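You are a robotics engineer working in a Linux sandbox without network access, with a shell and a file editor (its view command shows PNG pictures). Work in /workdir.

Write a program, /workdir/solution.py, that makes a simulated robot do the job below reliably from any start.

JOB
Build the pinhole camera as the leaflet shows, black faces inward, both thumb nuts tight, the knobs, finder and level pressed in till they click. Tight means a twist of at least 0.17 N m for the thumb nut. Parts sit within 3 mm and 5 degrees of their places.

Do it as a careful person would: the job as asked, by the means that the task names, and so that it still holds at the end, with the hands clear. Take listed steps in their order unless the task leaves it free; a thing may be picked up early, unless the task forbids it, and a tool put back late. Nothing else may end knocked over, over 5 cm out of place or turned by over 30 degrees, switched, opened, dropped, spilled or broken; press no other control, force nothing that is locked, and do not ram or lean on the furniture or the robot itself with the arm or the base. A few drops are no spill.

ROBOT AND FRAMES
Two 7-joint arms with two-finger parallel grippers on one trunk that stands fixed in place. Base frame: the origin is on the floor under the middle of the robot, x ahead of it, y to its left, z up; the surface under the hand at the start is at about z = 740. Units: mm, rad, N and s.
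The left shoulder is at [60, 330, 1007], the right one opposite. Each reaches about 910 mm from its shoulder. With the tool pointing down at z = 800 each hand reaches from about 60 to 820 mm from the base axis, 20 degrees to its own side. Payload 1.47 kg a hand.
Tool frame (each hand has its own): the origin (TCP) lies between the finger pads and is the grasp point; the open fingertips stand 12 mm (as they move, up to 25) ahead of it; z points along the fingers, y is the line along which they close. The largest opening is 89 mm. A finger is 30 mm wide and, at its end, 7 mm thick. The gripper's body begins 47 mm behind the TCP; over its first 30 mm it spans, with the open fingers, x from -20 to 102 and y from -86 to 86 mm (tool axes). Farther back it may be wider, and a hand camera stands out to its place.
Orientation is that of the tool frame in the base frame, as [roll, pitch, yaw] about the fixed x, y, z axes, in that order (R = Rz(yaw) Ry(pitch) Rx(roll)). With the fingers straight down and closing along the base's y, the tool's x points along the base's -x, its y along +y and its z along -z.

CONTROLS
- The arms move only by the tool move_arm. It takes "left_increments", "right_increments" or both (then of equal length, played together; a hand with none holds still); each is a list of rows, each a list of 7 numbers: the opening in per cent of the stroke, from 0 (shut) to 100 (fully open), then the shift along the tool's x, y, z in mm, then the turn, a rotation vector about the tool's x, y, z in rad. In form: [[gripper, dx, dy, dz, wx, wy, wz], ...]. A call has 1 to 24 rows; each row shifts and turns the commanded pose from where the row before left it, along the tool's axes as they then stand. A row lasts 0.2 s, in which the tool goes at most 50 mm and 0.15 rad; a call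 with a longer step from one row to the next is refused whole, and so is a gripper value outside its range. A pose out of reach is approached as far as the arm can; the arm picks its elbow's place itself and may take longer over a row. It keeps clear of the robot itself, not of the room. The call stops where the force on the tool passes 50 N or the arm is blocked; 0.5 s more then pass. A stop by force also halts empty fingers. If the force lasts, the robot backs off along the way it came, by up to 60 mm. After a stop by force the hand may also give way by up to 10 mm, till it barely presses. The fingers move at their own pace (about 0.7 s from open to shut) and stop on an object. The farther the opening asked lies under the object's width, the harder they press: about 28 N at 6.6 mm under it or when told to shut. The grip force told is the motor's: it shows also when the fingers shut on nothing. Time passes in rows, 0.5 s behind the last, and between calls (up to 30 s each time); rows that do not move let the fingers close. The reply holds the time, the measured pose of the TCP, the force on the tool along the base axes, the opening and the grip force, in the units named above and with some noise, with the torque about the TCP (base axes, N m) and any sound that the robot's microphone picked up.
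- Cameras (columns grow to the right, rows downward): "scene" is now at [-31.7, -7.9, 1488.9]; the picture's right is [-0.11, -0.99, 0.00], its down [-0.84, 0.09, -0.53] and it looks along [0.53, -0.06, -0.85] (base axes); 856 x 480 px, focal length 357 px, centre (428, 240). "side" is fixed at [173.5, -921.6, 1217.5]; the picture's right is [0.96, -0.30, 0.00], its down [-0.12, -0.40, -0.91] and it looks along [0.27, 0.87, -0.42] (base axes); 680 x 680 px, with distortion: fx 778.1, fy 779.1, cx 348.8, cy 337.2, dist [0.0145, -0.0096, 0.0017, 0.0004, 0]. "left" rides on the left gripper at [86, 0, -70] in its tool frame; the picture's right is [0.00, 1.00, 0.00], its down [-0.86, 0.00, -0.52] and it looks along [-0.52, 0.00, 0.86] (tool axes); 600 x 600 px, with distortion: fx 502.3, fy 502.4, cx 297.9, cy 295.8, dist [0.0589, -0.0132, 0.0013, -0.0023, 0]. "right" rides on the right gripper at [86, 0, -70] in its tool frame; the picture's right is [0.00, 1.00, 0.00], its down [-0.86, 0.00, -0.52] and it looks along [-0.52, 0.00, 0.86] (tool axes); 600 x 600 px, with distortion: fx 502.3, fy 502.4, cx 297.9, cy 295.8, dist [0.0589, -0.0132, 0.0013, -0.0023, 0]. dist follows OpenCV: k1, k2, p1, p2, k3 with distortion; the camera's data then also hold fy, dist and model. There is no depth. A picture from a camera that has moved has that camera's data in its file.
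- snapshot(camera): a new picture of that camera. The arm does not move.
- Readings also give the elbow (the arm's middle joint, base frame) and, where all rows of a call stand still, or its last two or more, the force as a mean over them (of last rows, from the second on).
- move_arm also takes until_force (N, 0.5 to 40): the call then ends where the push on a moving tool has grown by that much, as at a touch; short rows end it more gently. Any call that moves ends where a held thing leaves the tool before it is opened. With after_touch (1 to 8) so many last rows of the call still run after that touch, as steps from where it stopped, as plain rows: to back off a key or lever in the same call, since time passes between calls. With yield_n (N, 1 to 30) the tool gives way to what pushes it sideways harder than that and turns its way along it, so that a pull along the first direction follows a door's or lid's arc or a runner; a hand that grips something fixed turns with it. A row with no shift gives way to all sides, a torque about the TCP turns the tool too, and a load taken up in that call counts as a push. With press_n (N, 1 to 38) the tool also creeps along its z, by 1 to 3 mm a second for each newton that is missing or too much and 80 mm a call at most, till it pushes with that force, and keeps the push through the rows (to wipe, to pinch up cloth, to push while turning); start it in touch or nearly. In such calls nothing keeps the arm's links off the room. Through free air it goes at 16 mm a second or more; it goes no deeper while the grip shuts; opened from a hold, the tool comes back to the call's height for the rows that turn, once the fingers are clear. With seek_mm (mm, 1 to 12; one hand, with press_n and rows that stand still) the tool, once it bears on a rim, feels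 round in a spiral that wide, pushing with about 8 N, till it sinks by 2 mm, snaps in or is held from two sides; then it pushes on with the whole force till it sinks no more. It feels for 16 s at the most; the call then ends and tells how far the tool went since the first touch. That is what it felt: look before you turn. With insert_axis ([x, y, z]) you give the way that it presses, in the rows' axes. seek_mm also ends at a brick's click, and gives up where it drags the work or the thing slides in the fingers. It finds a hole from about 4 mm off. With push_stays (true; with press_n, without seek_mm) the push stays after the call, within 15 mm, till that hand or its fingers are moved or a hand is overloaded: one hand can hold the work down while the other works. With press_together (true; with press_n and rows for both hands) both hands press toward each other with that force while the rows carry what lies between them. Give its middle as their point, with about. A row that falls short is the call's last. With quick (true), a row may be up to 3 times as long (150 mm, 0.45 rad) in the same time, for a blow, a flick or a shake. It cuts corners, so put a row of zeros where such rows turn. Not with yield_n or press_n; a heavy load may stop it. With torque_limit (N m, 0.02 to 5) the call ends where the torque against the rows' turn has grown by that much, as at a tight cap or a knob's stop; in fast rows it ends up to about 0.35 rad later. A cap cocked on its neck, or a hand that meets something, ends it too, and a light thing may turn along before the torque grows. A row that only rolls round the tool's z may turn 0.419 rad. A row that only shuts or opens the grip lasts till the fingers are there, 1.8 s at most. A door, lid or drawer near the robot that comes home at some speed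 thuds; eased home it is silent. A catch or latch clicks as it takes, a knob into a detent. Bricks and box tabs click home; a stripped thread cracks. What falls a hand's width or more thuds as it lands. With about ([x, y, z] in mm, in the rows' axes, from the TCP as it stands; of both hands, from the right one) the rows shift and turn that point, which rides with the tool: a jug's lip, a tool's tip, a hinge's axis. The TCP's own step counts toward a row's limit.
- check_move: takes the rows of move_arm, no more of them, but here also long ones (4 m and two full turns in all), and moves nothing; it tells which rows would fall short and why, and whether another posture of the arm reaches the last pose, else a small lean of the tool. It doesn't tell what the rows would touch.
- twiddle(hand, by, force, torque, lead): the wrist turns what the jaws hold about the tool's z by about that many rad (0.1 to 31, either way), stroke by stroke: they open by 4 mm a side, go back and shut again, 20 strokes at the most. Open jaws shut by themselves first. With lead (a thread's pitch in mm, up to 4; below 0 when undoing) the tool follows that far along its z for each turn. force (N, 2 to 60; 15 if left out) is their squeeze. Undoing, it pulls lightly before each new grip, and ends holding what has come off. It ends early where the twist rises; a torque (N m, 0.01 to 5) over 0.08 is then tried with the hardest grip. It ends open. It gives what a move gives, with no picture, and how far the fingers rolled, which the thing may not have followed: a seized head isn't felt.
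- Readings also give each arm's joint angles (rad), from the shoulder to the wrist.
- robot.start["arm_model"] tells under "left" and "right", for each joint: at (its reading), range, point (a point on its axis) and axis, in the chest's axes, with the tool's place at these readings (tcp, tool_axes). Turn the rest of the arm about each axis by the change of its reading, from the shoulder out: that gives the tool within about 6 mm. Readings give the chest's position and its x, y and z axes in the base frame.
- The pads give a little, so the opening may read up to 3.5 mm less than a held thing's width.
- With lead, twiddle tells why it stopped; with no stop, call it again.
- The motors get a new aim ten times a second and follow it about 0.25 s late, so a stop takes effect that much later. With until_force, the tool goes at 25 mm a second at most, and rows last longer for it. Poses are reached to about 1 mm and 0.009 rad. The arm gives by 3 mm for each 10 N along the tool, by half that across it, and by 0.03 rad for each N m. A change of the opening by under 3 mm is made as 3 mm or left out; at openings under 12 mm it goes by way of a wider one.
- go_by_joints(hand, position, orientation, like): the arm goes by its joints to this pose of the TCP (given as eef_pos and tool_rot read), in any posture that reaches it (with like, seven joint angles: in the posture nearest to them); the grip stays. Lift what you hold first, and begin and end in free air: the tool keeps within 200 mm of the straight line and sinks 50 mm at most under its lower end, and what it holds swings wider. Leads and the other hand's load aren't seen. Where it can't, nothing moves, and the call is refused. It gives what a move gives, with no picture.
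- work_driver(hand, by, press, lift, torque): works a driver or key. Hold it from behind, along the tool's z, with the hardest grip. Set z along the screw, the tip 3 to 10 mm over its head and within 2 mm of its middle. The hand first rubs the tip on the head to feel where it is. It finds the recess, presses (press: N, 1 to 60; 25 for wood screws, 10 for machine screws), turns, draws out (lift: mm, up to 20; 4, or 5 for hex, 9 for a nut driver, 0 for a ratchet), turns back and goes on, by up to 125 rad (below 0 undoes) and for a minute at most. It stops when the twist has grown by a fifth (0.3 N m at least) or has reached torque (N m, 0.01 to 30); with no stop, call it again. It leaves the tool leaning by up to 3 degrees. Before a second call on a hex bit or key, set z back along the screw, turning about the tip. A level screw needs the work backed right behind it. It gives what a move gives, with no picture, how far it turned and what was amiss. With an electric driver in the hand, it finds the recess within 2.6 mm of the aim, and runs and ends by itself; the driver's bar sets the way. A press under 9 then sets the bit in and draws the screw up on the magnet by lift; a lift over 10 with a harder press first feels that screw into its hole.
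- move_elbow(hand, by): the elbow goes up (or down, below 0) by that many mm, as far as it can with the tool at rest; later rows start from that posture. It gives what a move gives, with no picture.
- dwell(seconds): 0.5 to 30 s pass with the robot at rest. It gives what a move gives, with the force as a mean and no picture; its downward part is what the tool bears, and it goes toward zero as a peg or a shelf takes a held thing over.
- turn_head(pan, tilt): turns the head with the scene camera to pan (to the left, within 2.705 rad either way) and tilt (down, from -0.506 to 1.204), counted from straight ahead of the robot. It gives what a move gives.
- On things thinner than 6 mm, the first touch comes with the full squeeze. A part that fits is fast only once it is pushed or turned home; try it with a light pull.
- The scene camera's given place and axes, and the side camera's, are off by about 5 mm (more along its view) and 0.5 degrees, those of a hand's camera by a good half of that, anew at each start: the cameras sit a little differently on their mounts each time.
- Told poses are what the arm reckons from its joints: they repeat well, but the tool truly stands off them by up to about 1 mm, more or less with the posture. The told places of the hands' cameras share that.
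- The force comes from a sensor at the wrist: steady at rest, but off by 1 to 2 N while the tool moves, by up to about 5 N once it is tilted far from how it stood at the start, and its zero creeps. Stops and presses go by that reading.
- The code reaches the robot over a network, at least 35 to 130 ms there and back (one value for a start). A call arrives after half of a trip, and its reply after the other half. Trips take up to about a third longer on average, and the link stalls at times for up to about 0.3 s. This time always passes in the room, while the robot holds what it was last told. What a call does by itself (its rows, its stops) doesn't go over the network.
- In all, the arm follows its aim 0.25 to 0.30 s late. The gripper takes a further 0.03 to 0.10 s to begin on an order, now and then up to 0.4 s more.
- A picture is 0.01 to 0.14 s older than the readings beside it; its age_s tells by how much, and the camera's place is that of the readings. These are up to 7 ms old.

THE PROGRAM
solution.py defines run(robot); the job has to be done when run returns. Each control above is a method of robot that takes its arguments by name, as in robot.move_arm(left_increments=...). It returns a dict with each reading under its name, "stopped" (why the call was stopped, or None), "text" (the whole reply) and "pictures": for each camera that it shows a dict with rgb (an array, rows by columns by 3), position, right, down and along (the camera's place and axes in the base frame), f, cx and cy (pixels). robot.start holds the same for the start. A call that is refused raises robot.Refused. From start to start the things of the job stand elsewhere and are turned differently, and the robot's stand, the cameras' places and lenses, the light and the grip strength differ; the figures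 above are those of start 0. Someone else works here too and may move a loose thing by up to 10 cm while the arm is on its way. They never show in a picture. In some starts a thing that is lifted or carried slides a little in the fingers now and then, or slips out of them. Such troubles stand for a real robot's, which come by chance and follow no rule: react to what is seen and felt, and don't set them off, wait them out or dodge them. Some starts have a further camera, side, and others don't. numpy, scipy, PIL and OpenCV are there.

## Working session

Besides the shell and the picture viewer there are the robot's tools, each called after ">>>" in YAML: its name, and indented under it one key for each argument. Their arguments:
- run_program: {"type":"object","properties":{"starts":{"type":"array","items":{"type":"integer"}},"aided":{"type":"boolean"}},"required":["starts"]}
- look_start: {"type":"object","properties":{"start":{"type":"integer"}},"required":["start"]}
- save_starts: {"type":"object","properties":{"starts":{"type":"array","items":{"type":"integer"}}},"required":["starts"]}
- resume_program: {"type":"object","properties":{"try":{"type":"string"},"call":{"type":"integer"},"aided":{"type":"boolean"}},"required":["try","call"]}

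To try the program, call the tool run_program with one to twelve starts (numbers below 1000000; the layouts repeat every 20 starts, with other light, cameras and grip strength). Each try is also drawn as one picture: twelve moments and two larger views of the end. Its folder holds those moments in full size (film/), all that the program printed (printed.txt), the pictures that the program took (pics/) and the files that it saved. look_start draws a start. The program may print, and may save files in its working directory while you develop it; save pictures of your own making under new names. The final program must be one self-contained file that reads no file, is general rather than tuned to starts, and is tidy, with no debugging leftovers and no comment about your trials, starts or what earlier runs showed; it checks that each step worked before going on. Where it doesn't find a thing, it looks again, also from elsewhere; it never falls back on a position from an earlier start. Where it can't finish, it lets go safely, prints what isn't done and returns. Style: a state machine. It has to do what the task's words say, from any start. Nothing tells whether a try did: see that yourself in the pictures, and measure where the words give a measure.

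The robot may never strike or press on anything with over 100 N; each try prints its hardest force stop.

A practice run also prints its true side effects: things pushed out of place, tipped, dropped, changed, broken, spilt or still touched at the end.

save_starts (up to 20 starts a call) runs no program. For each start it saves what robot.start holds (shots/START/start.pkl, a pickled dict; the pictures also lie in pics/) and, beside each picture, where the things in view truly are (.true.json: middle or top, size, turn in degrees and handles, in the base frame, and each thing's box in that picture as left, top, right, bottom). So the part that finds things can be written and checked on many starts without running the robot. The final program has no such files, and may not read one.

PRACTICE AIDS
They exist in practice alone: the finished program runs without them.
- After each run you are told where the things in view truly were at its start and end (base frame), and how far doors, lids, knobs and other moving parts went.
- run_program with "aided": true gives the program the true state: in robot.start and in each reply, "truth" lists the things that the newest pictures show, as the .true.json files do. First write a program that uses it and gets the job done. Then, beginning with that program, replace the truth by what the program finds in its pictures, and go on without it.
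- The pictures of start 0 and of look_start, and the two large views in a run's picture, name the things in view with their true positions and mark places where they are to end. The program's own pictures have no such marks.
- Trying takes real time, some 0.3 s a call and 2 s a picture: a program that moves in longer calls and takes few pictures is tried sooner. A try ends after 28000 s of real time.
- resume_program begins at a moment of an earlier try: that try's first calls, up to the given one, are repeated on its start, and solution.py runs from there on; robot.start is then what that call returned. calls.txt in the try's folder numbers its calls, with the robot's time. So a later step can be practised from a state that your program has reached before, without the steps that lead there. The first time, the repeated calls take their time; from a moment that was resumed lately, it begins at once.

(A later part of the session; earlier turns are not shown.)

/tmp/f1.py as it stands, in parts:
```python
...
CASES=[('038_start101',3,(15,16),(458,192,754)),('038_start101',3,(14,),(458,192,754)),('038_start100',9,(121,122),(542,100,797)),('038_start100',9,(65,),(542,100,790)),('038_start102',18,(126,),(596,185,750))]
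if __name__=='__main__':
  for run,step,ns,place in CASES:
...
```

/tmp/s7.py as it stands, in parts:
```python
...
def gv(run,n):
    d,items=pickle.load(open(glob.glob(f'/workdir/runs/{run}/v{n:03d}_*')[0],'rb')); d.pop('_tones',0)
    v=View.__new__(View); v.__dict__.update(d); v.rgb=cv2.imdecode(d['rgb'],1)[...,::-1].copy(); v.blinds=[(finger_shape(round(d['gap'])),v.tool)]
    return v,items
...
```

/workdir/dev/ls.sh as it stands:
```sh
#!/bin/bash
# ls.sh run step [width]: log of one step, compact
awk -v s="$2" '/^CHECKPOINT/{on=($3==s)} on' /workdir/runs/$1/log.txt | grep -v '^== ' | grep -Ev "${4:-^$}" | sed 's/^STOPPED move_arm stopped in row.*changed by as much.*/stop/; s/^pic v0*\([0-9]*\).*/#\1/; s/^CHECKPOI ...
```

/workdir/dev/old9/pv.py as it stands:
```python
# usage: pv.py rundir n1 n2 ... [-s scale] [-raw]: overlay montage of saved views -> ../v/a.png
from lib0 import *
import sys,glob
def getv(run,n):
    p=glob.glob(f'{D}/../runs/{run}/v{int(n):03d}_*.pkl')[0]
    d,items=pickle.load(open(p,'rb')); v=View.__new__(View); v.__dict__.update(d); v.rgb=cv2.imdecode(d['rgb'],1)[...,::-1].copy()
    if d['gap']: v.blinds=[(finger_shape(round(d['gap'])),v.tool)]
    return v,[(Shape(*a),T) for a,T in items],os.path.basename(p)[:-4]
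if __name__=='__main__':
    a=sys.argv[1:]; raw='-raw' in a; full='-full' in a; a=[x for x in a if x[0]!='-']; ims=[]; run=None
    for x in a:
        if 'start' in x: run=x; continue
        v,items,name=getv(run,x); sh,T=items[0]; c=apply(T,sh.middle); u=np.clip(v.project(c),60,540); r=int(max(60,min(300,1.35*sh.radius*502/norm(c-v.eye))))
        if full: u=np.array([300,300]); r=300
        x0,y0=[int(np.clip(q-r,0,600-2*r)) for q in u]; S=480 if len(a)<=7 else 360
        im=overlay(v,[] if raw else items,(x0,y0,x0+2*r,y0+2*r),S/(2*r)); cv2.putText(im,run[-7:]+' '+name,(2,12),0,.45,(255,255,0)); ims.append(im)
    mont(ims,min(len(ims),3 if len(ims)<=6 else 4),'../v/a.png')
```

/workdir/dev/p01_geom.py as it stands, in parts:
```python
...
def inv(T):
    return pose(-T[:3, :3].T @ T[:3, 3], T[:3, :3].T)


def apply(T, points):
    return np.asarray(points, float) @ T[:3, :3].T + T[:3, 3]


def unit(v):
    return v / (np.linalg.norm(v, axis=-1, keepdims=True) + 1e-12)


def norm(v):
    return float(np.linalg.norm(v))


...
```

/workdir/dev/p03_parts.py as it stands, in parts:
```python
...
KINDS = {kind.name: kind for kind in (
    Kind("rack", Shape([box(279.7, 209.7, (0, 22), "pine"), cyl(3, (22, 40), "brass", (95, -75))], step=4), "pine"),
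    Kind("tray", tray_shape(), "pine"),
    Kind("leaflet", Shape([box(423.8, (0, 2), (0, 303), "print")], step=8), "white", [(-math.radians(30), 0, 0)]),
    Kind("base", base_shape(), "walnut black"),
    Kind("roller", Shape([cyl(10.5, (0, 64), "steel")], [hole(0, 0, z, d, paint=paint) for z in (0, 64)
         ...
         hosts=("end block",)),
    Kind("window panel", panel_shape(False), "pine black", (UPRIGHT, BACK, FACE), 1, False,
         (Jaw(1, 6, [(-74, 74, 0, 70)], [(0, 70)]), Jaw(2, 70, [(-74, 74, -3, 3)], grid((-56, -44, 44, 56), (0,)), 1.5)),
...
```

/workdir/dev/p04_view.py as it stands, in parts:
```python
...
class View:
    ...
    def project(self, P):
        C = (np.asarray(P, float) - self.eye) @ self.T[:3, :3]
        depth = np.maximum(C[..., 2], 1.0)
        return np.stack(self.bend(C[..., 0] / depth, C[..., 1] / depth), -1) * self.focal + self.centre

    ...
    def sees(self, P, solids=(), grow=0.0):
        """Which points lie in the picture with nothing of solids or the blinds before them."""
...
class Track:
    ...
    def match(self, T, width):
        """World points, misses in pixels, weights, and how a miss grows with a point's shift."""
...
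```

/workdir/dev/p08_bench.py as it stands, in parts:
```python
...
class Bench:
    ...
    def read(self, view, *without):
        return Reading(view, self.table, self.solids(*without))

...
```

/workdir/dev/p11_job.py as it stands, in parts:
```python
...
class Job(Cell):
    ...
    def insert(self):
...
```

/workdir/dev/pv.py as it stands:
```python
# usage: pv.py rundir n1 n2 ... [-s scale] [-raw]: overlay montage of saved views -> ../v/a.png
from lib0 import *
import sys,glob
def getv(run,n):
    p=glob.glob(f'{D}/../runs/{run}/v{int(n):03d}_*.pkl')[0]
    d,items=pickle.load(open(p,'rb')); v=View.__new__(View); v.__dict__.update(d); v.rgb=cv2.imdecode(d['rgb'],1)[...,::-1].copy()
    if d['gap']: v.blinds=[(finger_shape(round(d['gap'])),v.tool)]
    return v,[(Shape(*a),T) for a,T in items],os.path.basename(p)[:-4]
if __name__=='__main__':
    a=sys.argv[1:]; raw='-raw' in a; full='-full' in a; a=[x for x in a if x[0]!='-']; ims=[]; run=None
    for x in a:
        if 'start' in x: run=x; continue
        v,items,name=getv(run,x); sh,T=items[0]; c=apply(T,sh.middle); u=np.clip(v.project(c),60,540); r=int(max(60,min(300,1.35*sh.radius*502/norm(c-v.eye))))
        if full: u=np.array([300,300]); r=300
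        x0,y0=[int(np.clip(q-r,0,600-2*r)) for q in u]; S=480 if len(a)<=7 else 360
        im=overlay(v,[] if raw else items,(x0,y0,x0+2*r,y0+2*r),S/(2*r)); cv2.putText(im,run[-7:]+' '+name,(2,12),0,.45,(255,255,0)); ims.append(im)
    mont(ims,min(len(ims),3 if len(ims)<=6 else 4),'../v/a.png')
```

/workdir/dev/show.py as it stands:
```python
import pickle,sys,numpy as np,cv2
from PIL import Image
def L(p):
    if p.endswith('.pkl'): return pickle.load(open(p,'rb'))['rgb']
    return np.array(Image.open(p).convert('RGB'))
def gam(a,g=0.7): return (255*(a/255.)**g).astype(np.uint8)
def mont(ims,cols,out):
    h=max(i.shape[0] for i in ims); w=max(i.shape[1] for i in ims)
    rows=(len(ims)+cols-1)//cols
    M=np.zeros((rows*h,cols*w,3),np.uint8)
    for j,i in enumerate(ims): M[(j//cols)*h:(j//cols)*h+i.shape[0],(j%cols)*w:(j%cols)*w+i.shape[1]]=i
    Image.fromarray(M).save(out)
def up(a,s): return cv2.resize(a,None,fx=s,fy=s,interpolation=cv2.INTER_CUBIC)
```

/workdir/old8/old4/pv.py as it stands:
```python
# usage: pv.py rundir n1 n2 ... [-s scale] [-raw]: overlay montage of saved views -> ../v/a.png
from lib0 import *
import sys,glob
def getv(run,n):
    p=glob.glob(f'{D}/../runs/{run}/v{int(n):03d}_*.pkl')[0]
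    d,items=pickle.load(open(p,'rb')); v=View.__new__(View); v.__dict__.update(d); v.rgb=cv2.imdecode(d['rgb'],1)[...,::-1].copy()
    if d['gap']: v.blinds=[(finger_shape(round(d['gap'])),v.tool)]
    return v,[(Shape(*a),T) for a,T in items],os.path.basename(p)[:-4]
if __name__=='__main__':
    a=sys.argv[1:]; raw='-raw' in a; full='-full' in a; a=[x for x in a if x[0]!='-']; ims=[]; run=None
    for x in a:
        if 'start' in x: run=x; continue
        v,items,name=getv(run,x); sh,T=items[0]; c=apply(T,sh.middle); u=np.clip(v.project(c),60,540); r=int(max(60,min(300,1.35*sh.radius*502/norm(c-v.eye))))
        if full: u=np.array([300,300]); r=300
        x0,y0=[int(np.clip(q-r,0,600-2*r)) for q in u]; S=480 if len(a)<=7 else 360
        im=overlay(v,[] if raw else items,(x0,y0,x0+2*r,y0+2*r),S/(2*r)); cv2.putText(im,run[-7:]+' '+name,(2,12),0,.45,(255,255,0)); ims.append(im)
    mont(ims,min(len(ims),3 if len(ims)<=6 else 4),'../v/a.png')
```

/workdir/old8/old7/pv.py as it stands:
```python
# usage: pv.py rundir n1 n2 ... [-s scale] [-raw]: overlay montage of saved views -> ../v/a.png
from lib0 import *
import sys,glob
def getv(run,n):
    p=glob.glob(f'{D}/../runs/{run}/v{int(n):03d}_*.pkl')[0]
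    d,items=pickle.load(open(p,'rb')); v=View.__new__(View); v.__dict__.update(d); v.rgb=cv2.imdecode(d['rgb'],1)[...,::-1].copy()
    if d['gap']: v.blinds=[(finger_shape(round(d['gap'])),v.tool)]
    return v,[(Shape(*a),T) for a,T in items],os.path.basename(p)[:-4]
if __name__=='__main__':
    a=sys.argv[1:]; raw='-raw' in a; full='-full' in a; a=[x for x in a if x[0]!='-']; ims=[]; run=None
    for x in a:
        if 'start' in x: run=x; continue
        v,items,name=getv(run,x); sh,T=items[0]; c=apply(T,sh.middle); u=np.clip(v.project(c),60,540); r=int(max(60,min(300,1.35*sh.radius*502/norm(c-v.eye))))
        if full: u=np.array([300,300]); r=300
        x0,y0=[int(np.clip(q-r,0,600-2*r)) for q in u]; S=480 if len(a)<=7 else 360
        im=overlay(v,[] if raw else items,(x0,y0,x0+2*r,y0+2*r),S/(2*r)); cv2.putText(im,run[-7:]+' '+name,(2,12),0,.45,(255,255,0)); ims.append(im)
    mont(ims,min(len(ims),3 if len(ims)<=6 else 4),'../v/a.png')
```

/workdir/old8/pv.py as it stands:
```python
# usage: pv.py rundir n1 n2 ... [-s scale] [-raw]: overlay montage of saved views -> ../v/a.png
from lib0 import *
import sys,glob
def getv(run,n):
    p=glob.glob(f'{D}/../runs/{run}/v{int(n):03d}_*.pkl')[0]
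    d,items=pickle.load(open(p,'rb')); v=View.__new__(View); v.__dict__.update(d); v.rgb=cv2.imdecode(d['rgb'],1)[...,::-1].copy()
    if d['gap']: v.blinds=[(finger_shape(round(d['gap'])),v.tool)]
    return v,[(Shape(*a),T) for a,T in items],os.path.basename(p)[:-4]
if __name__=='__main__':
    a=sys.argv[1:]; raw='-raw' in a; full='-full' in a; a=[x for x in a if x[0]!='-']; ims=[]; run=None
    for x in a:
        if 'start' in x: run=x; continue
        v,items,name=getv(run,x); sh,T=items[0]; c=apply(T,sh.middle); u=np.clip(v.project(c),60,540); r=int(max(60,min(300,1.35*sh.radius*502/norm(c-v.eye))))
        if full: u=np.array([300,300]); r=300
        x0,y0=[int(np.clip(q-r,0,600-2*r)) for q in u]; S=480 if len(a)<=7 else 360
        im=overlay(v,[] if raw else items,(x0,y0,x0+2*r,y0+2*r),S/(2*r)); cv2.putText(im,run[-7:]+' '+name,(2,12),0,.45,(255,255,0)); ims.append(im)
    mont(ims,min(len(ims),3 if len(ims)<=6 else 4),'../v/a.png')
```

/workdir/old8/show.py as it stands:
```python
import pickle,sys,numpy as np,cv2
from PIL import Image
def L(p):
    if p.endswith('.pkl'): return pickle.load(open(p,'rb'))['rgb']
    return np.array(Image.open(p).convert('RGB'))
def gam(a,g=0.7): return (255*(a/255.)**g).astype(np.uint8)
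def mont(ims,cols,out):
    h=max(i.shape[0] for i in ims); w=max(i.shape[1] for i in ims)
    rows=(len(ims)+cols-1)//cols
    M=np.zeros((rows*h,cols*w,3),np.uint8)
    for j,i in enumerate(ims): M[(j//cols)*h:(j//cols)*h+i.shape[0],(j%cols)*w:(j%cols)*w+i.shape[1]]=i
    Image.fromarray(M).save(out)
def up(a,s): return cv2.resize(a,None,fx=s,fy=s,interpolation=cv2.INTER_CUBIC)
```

View /workdir/v/a.png

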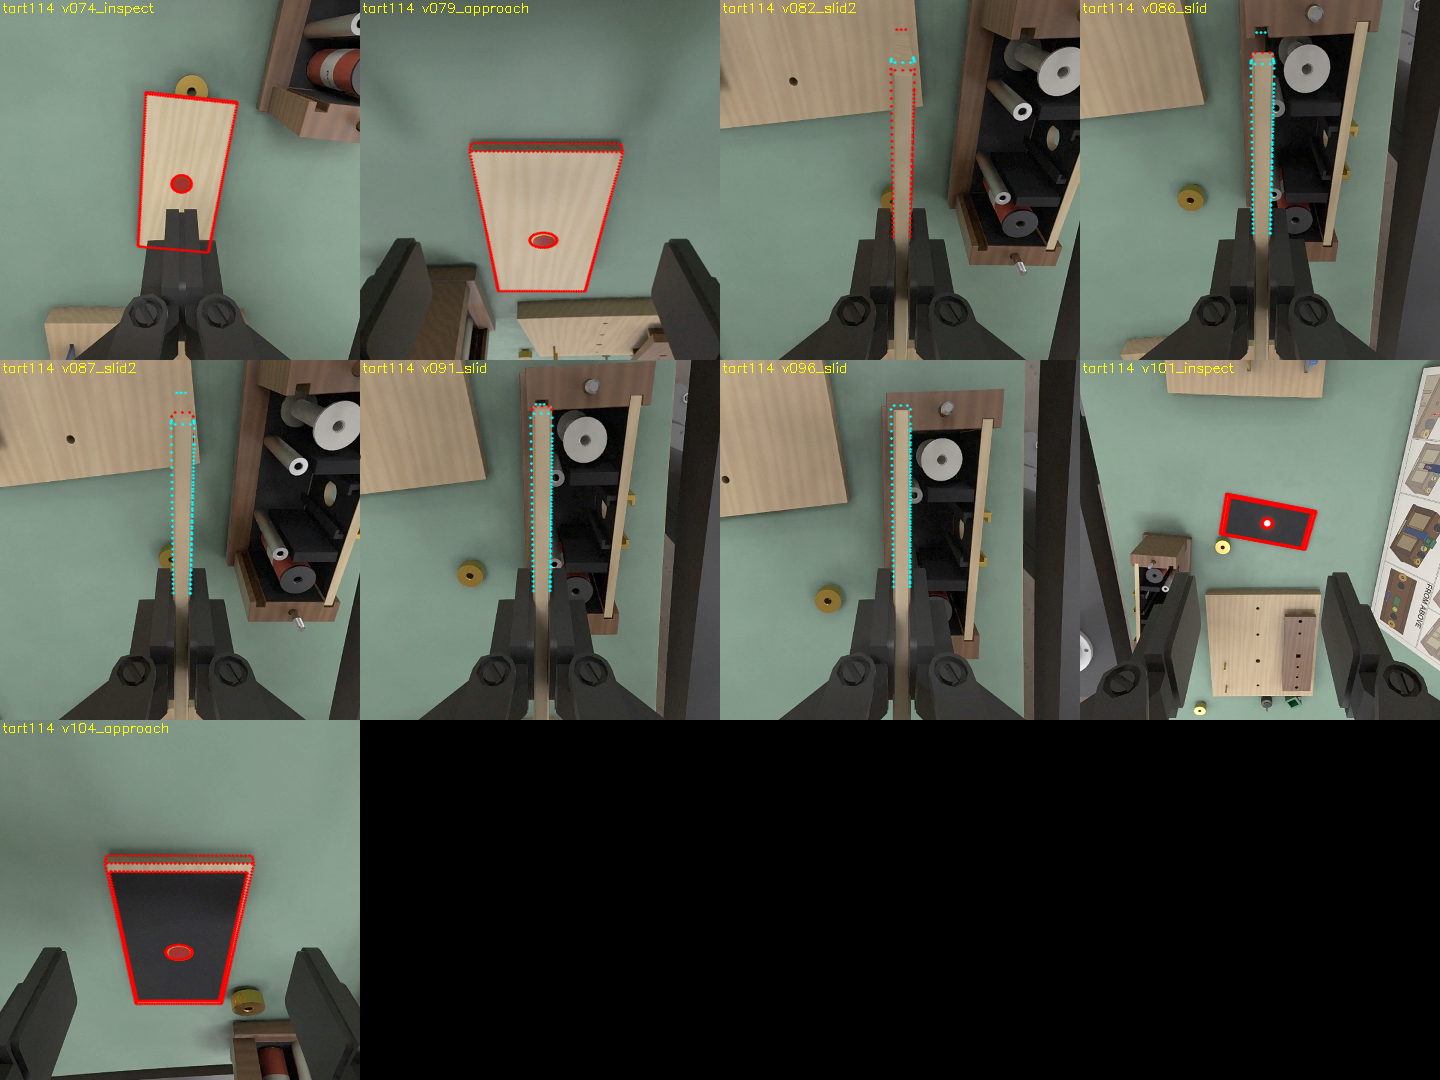

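```bash
cd /workdir/dev; export OMP_NUM_THREADS=1; cat > /tmp/g4.py <<'E'
import sys; sys.path.insert(0,'/tmp')
from f1 import *
sh=KINDS['window panel'].shape
rows=[]
for run,n in (('039_start114',74),('039_start114',75),('039_start114',79),('039_start114',102),('039_start114',104)):
    v,items=gv(run,n); T=items[0][1]; row=[]
    for x,z in ((-74,0),(74,0),(-74,69.7),(74,69.7)):
        p=apply(T,(x,0,z)); u=v.project(p); r=max(8,int(9*502/norm(p-v.eye)))
        M=np.array([[r/110,0,u[0]-r],[0,r/110,u[1]-r]]); im=cv2.warpAffine(v.rgb[...,::-1].copy(),M,(220,220),flags=cv2.INTER_CUBIC|cv2.WARP_INVERSE_MAP)
        cv2.putText(im,'%d x%d z%d d%d'%(n,x,z,norm(p-v.eye)),(2,14),0,.5,(0,0,255)); row.append(im)
    rows.append(np.hstack(row))
cv2.imwrite('/workdir/v/a.png',np.vstack(rows))
E
python /tmp/g4.py -q
```

```text
(no output)
```

View /workdir/v/a.png

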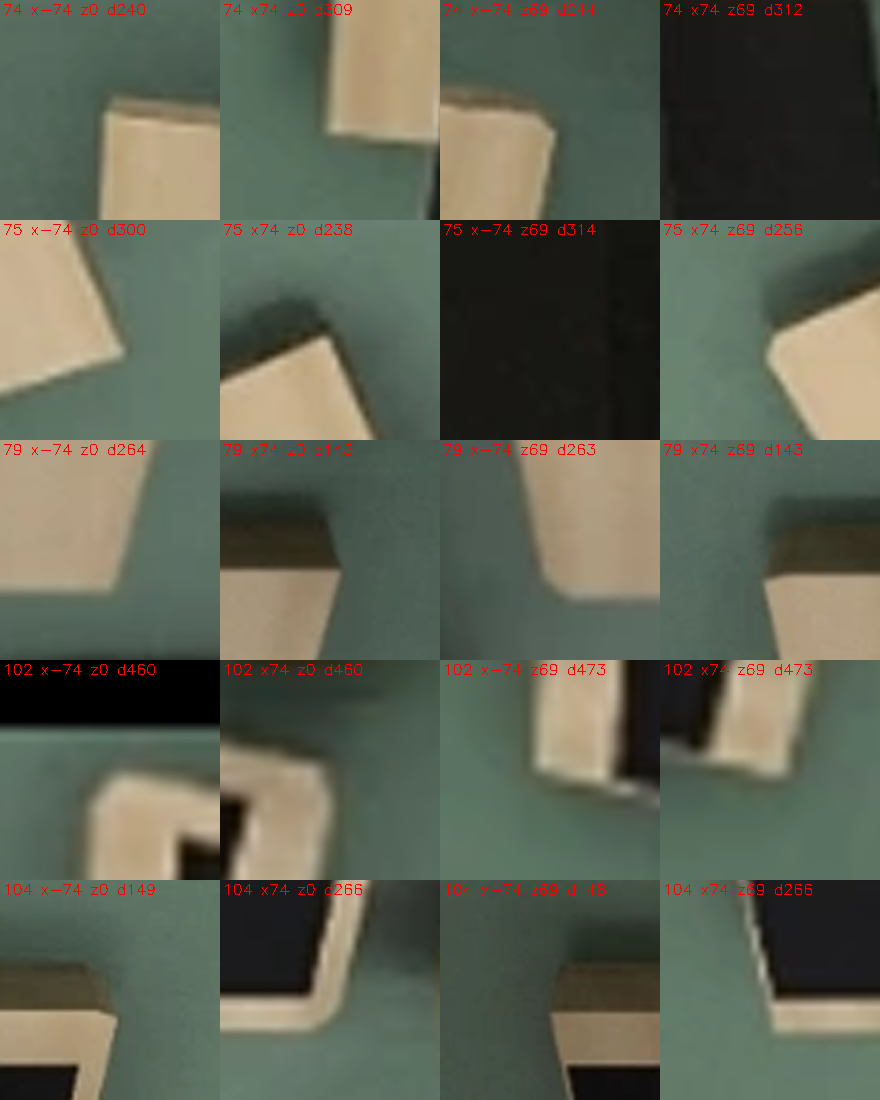

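```bash
cd /workdir/dev; export OMP_NUM_THREADS=1; cat > /tmp/g5.py <<'E'
import sys; sys.path.insert(0,'/tmp')
from f1 import *
import re
def corner_cut(view,T,corner,ways):
    """How far the tip of a slab's corner stands back from where its two sides meet."""
    steps=np.arange(-2.5,2.6,0.2)
    def edge(start,way,along):
        P=apply(T,start+steps[:,None,None]*way+np.array(along)[None])
        tones=cv2.remap(view.rgb[...,0].astype(np.float32),view.project(P).astype(np.float32),None,cv2.INTER_LINEAR).mean(1)
        rise=np.maximum(np.diff(tones),0)**2
        return rise@(steps[1:]-0.1)/(rise.sum()+1e-6), np.sqrt(rise).sum()
    a,b=ways
    (ea,ca),(eb,cb)=edge(corner,a,[k*b for k in (4,5,6,7)]),edge(corner,b,[k*a for k in (4,5,6,7)])
    d,c=edge(corner+ea*a+eb*b,a+b,[0*a,0*a])
    return d,min(ca,cb,c)
def cuts(shape,T,view):
    lo,hi=shape.boxes[0] if False else (shape.lo,shape.hi); out=[]
    y=lo[1] if apply(inv(T),view.eye)[1]<0 else hi[1]
    for (z,uz) in ((lo[2],1),(hi[2],-1)):
        for (x,ux) in ((lo[0],1),(hi[0],-1)):
            c=np.array([x,y,z]); 
            if view.sees(apply(T,c+np.array([[-3*ux,0,-3*uz],[7*ux,0,0],[0,0,7*uz]]))).all():
                d,con=corner_cut(view,T,c,(np.array([ux,0,0.]),np.array([0,0,1.*uz]))); out.append('%5.2f/%3d'%(d,con))
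            else: out.append('    -    ')
    return out
if __name__=='__main__':
  for log in sorted(glob.glob('/workdir/runs/03[3-9]_*/log.txt')):
    run=log.split('/')[-2]; L=open(log).read().split('\n')
    for i,l in enumerate(L):
        m=re.match(r'(inspect|approach) (window panel|pinhole plate) moved.* zz (\S+)',l)
        if m and abs(float(m.group(3)))<0.9:
            n=int(L[i+1][5:8]); v,items=gv(run,n); T=items[0][1]; sh=KINDS[m.group(2)].shape
            e=apply(inv(T),v.eye)-sh.middle
            print(run,n,m.group(1)[:3],m.group(2)[:3],'d%3d face %5.2f'%(norm(e),unit(e)[1]),*cuts(sh,T,v))
E
python /tmp/g5.py -q
```

```text
036_start75 81 ins pin d290 face -0.99  1.43/ 31     -      0.84/ 28 -1.76/  8
038_start102 47 ins win d272 face -0.92     -      0.18/116     -      0.78/123
038_start102 48 ins win d272 face -0.82  0.29/ 89     -      0.78/126  1.00/ 95
038_start102 49 ins win d272 face -0.70  0.14/ 79  0.27/ 81  0.54/ 97  0.63/ 93
038_start102 50 ins win d273 face -0.70  0.17/ 91  0.41/ 96  0.96/113  1.14/111
038_start102 53 app win d198 face -0.69  0.19/ 94  0.04/116  1.05/ 72  0.63/108
038_start103 57 ins pin d227 face -0.92  0.44/ 15  0.41/ 15  0.25/ 90  0.26/127
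038_start103 58 ins pin d227 face -0.92  0.55/ 16  0.31/ 11  0.32/ 89  0.29/119
038_start103 59 ins pin d228 face -0.92  0.72/ 15  0.62/ 13  0.37/ 85  0.30/111
038_start103 60 ins pin d227 face -0.92  0.65/ 14  0.41/  8  0.30/ 91  0.24/124
038_start103 61 ins pin d227 face -0.92  0.64/ 11  0.07/ 10  0.29/ 83  0.26/107
038_start103 62 ins pin d227 face -0.92  0.67/ 14  0.62/ 10  0.29/ 89  0.23/116
038_start103 63 ins pin d227 face -0.92  0.57/ 15 -0.09/ 10  0.24/ 89  0.30/116
038_start103 64 ins pin d227 face -0.92  0.69/ 16  0.39/  8  0.25/ 86  0.27/114
038_start76 48 ins win d272 face  0.92  0.55/  9  0.28/  9  0.89/ 45  0.98/ 75
038_start76 49 ins win d270 face  0.83     -      0.83/ 47  0.35/ 49  0.30/ 69
038_start76 50 app win d153 face  1.00  0.90/ 52     -      0.14/ 33     -    
039_start108 58 ins pin d256 face -0.33  0.00/  0  0.59/  0  0.05/  1 -0.44/  0
039_start108 59 ins pin d262 face  0.45  2.01/  3  1.31/  0  1.03/  4 -0.16/  1
039_start108 60 ins pin d224 face -0.38  0.60/  0  1.06/  2 -0.17/  0  2.16/  4
039_start108 61 ins pin d229 face  0.51  0.04/  2  2.22/  3 -0.89/  1  0.31/  7
039_start108 62 ins pin d226 face -0.38 -0.67/  0 -1.70/  4  0.04/  7  1.44/  5
039_start108 63 ins pin d227 face -0.39 -0.46/  0  1.68/  5 -0.26/  9  0.70/  3
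039_start108 64 ins pin d225 face -0.38 -0.55/  0  0.53/  4  0.16/ 10 -0.07/  0
039_start108 66 ins pin d227 face -0.39  0.25/  0  1.28/  1  0.04/ 11  1.36/  3
039_start108 68 ins pin d226 face -0.39 -0.39/  0  1.49/  5  0.33/ 19  0.48/  1
039_start108 70 ins pin d226 face -0.39 -1.06/  0  1.25/  1 -0.33/ 11  1.08/  0
039_start108 72 ins pin d226 face -0.39 -0.11/  0  0.47/  0 -0.08/ 12  0.22/  4
039_start108 74 app pin d197 face -0.03  0.79/  0 -1.04/  0 -2.04/  0 -0.52/  2
039_start111 59 ins win d271 face  0.91  0.80/ 21 -1.60/  0     -      0.51/ 68
039_start111 60 ins win d255 face -0.85 -0.11/  8  0.05/  4     -     -0.01/  5
039_start113 74 ins pin d227 face -0.92     -         -      0.91/ 32  0.64/ 54
039_start113 75 ins pin d227 face -0.93  0.26/ 45  0.28/ 67  0.99/ 28  0.59/ 26
039_start113 76 app pin d154 face -0.91  0.24/ 56  0.22/ 37  0.88/ 43  0.74/ 80
039_start114 74 ins win d266 face -0.88  0.34/116     -      0.78/109     -    
039_start114 75 ins win d266 face -0.87  0.27/106  0.22/125     -      0.69/113
039_start114 76 ins win d265 face -0.67  0.21/ 80  0.15/ 91  0.71/ 98  1.01/ 90
039_start114 77 ins win d269 face -0.64 -0.11/ 94  0.48/ 80  0.60/119  0.71/ 85
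039_start114 79 app win d196 face -0.54  0.35/ 86  0.21/ 84  0.97/ 66  0.54/ 99
039_start114 101 ins win d508 face  0.94  0.47/104  0.78/ 66  0.95/113  0.82/ 97
039_start114 102 ins win d459 face  0.98     -      0.96/ 98  0.44/ 46  0.28/ 45
039_start114 104 app win d199 face  0.56  0.50/ 92  1.05/ 82  0.19/ 48  0.34/ 39
```

```bash
cd /workdir/dev; X='^(load|loose|base|lead|host|leaning|pic v..._(sight|verify)|stop|STOPPED move_arm.*changed)'; ./ls.sh 039_start108 10 130 "$X"; echo; ./ls.sh 039_start111 9 130 "$X"; ./ls.sh 039_start111 10 130 "$X"; ./ls.sh 039_start110 16 130 "$X"; python pv.py 039_start108 57 58 59 62 66 74 -full
```

```text
CK step 10 pinhole plate call 359|plan pinhole plate  left 4.47 tip [0.0 0.0 56.7] tilts 0.00 0.00 gap 18.50 early 16.00|approach pinhole plate moved [0.2 -1.6 0.0] 0.01 zz 1.00 merit 1.34 0.82 0.68 -0.14|#56|gap 2.80 2.50 [0.3 0.9 -0.4]|DEVDROP pinhole plate [356.5 146.9 918.5]|SOUND heard thud|TROUBLE carry dropped on purpose|seek pinhole plate [343.6 99.5 797.5] 0.90 1.50 0.96 0.95|#57|inspect pinhole plate moved [-1.1 -6.1 -31.7] 174.99 zz 0.01 merit 1.54 0.72 0.81 -1.15|#58|inspect pinhole plate moved [-5.4 -5.7 -43.6] 175.01 zz 0.00 merit 1.66 0.85 0.81 -1.03|#59|shoved left 1.07 0.00 [35.0 0.0 0.0] [34.9 -0.4 -0.0]|inspect pinhole plate moved [-6.7 -1.2 0.9] 179.18 zz 0.01 merit 1.68 0.86 0.82 -1.14|#60|inspect pinhole plate moved [-6.5 -1.6 0.2] 179.99 zz 0.01 merit 1.53 0.81 0.72 -0.96|#61|shoved left 1.17 0.00 [35.0 0.0 0.0] [35.1 -0.3 0.0]|inspect pinhole plate moved [-3.4 0.8 0.0] 0.90 zz 0.01 merit 1.65 0.88 0.77 -1.05|#62|shoved left 1.27 0.00 [35.0 0.0 0.0] [33.8 0.1 0.0]|inspect pinhole plate moved [-1.2 0.2 0.0] 3.41 zz 0.01 merit 1.65 0.88 0.77 -1.07|#63|shoved left 1.27 0.00 [35.0 0.0 0.0] [35.7 0.4 0.0]|inspect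 pinhole plate moved [-4.0 0.2 0.0] 2.99 zz 0.01 merit 1.65 0.86 0.78 -1.08|#64|inspect thumb nut moved [-1.9 0.1 -0.0] 1.90 zz 1.00 merit 1.63 0.81 0.82 -1.09|#65|shoved left 0.87 0.00 [35.0 0.0 0.0] [34.1 -0.4 0.0]|inspect pinhole plate moved [-1.7 0.2 0.0] 0.74 zz 0.01 merit 1.59 0.86 0.74 -1.07|#66|inspect thumb nut moved [0.6 0.2 -0.0] 27.30 zz 1.00 merit 1.64 0.80 0.84 -1.01|#67|shoved left 1.07 0.00 [35.0 0.0 0.0] [34.4 0.5 0.0]|inspect pinhole plate moved [-2.8 1.2 -0.0] 1.11 zz 0.01 merit 1.61 0.87 0.74 -1.10|#68|inspect thumb nut moved [-0.5 -0.3 -0.0] 1.57 zz 1.00 merit 1.65 0.80 0.85 -1.02|#69|shoved left 1.07 0.00 [35.0 0.0 0.0] [34.7 0.8 -0.0]|inspect pinhole plate moved [-3.1 -0.7 -0.0] 1.56 zz 0.01 merit 1.59 0.86 0.73 -1.10|#70|inspect thumb nut moved [0.6 0.2 -0.0] 1.28 zz 1.00 merit 1.66 0.83 0.84 -1.08|#71|shoved left 1.07 0.00 [35.0 0.0 0.0] [35.5 0.6 0.0]|inspect pinhole plate moved [-2.1 0.2 -0.0] 1.67 zz 0.01 merit 1.66 0.85 0.81 -1.12|#72|inspect thumb nut moved [-0.1 0.1 0.0] 0.72 zz 1.00 merit 1.64 0.82 0.81 -1.02|#73|plan pinhole plate  right 10.66 tip [1.7 0.0 67.7] tilts 29.55 60.00 gap 18.50 early 18.00|approach pinhole plate moved [1.3 2.7 0.0] 1.23 zz 0.01 merit 0.97 0.48 0.55 -0.30|#74|gap 2.80 2.50 [0.5 0.7 0.2]|aligned [-0.2 -0.4] [0.2 0.0 0.3]|lowered 18.00 [-0.4 -0.6] [-1.6 -0.5 -0.6]|verify [-0.4 0.1 -0.9] [-0.0 -0.2 0.2] 0.92 9.86|

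CK step 9 window panel call 374|inspect window panel moved [-0.7 0.4 0.0] 0.25 zz 1.00 merit 1.68 0.81 0.87 -0.77|#56|plan window panel  left 1.72 tip [0.0 0.0 49.0] tilts 0.20 0.00 gap 22 early 0.00|approach window panel moved [-0.3 -0.7 0.0] 0.18 zz 1.00 merit 1.92 1.00 0.97 -0.32|#57|gap 6.10 6 [-0.2 -0.1 -0.1]|DEVDROP window panel [602.3 314.1 911.0]|TROUBLE carry dropped on purpose|seek window panel [614.0 305.9 787.0] 0.66 1.52 0.94 0.78|#58|told apart (0.00 0.00) -0.06 0.00|inspect window panel moved [0.4 0.0 -0.0] 0.07 zz 0.66 merit 1.74 0.93 0.80 -1.08|#59|shoved left -1.31 31.52 [-96.6 -25.9 0.0] [-96.3 -26.4 0.0]|told apart (0.00 0.00) 0.00 0.00|inspect window panel moved [10.9 -33.1 9.1] 127.31 zz 0.23 merit 1.41 0.87 0.54 -0.79|#60|inspect window panel moved [8.4 -9.2 10.0] 78.55 zz 1.00 merit 1.36 0.85 0.51 -0.91|#61|plan window panel  left 1.81 tip [0.0 0.0 49.0] tilts 0.05 0.00 gap 22 early 0.00|approach window panel moved [6.0 0.4 0.0] 0.11 zz 1.00 merit 1.52 0.98 0.91 0.21|#62|gap 6.10 6 [-0.2 0.2 0.2]|aligned [-0.2 0.1] [0.0 0.1 -0.1]|lowered 0.16 [0.1 0.3] [-1.7 0.9 4.2]|verify [0.2 0.2 0.5] [-0.1 -0.1 0.1] 0.98 67.65|
CK step 10 pinhole plate call 436|plan pinhole plate  left 4.52 tip [0.0 0.0 56.7] tilts 0.00 0.00 gap 18.50 early 16.00|approach pinhole plate NOT FOUND [-0.4 1.0 -0.0] 0.03 zz 1.00 merit -0.88 -0.93 0.06 -0.91|#66|TROUBLE approach the pinhole plate isn't seen before the fingers|holder rack [-26.2 -9.7 0.0] -5.82 1.86|inspect pinhole plate moved [1.0 -1.6 0.0] 0.03 zz 1.00 merit 1.64 0.73 0.91 -1.19|#67|plan pinhole plate  left 4.56 tip [0.0 0.0 56.7] tilts 0.00 0.00 gap 18.50 early 16.00|approach pinhole plate moved [-0.3 0.0 -0.0] 0.32 zz 1.00 merit 1.09 0.57 0.67 -0.16|#68|gap 2.90 2.50 [-0.3 0.0 -0.1]|aligned [0.5 0.3] [0.1 -0.0 0.2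]|lowered 15.21 [-0.1 0.7] [-0.2 0.2 -0.3]|verify [-0.0 -0.1 0.1] [-0.1 0.0 0.1] 0.94 10.51|
CK step 16 level call 816|inspect level moved [-0.6 1.2 -0.0] 2.57 zz 1.00 merit 1.59 0.85 0.74 -0.81|#132|plan level  right 3.79 tip [6.0 0.0 1.0] tilts 0.01 0.00 gap 35 early 1.00|approach level moved [0.3 0.1 0.0] 0.87 zz 1.00 merit 1.52 0.80 0.71 -0.53|#133|gap 18.80 19 [-0.3 0.3 -0.3]|DEVDROP level [452.3 -38.6 895.8]|TROUBLE carry dropped on purpose|#134|#135|#136|#137|#138|#139|#140|seek level [727.0 153.2 749.4] -0.00 0.72 0.91 0.42|inspect level NOT FOUND [17.0 -4.7 22.8] 23.15 zz -0.23 merit 0.79 0.66 0.62 0.43|#141|told apart (-3.60 -0.56) 0.03 170.36|inspect level NOT FOUND [3.7 -7.4 0.0] 178.44 zz -0.00 merit 0.47 0.44 0.27 -0.00|#142|TROUBLE inspect the level isn't where it was seen|#143|#144|#145|seek level [288.6 -52.3 749.4] 0.00 1.56 0.92 0.67|#146|inspect level moved [0.5 0.5 -0.0] 1.04 zz 0.00 merit 1.39 0.91 0.48 -0.47|#147|inspect level moved [0.3 0.4 0.0] 0.33 zz -0.00 merit 1.30 0.72 0.58 -0.49|#148|plan level STAGE right 10.47 tip [1.1 0.0 0.1] tilts 30.06 22.19 gap 35 early 1.67|approach level moved [0.1 -0.2 -0.0] 0.23 zz -0.00 merit 0.86 0.02 0.83 -1.08|#149|gap 18.80 19 [-0.1 0.4 -0.5]|lowered -0.10 [0.1 1.1] [-1.3 0.5 0.6]|inspect level moved [1.1 -0.2 -0.0] 1.43 zz 0.79 merit 1.32 0.74 0.58 -0.43|#151|inspect level moved [1.2 0.4 -0.1] 1.29 zz 0.79 merit 1.29 0.67 0.62 -0.86|#152|plan level  left 4.65 tip [6.0 0.0 1.0] tilts 37.89 0.00 gap 35 early 1.00|approach level moved [0.2 1.4 -0.1] 0.80 zz 0.79 merit 1.68 0.92 0.76 -1.17|#153|gap 18.80 19 [-1.1 -0.3 -0.6]|#154|#155||aligned [0.6 -0.0] [0.0 0.2 -0.2]|lowered 5.05 [-0.2 -0.3] [-1.3 -0.1 -0.4]|retry 1 missed [-0.1 0.0] aim [0.5 0.0]|lowered 1.60 [0.1 0.1] [-1.0 0.2 0.4]|touch 1.37|SOUND heard snap|pressed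 -0.03 [-10.6 9.5 27.3]|verify [0.6 0.7 -1.5] [-0.1 0.0 -0.0] 0.72 13.16|
```

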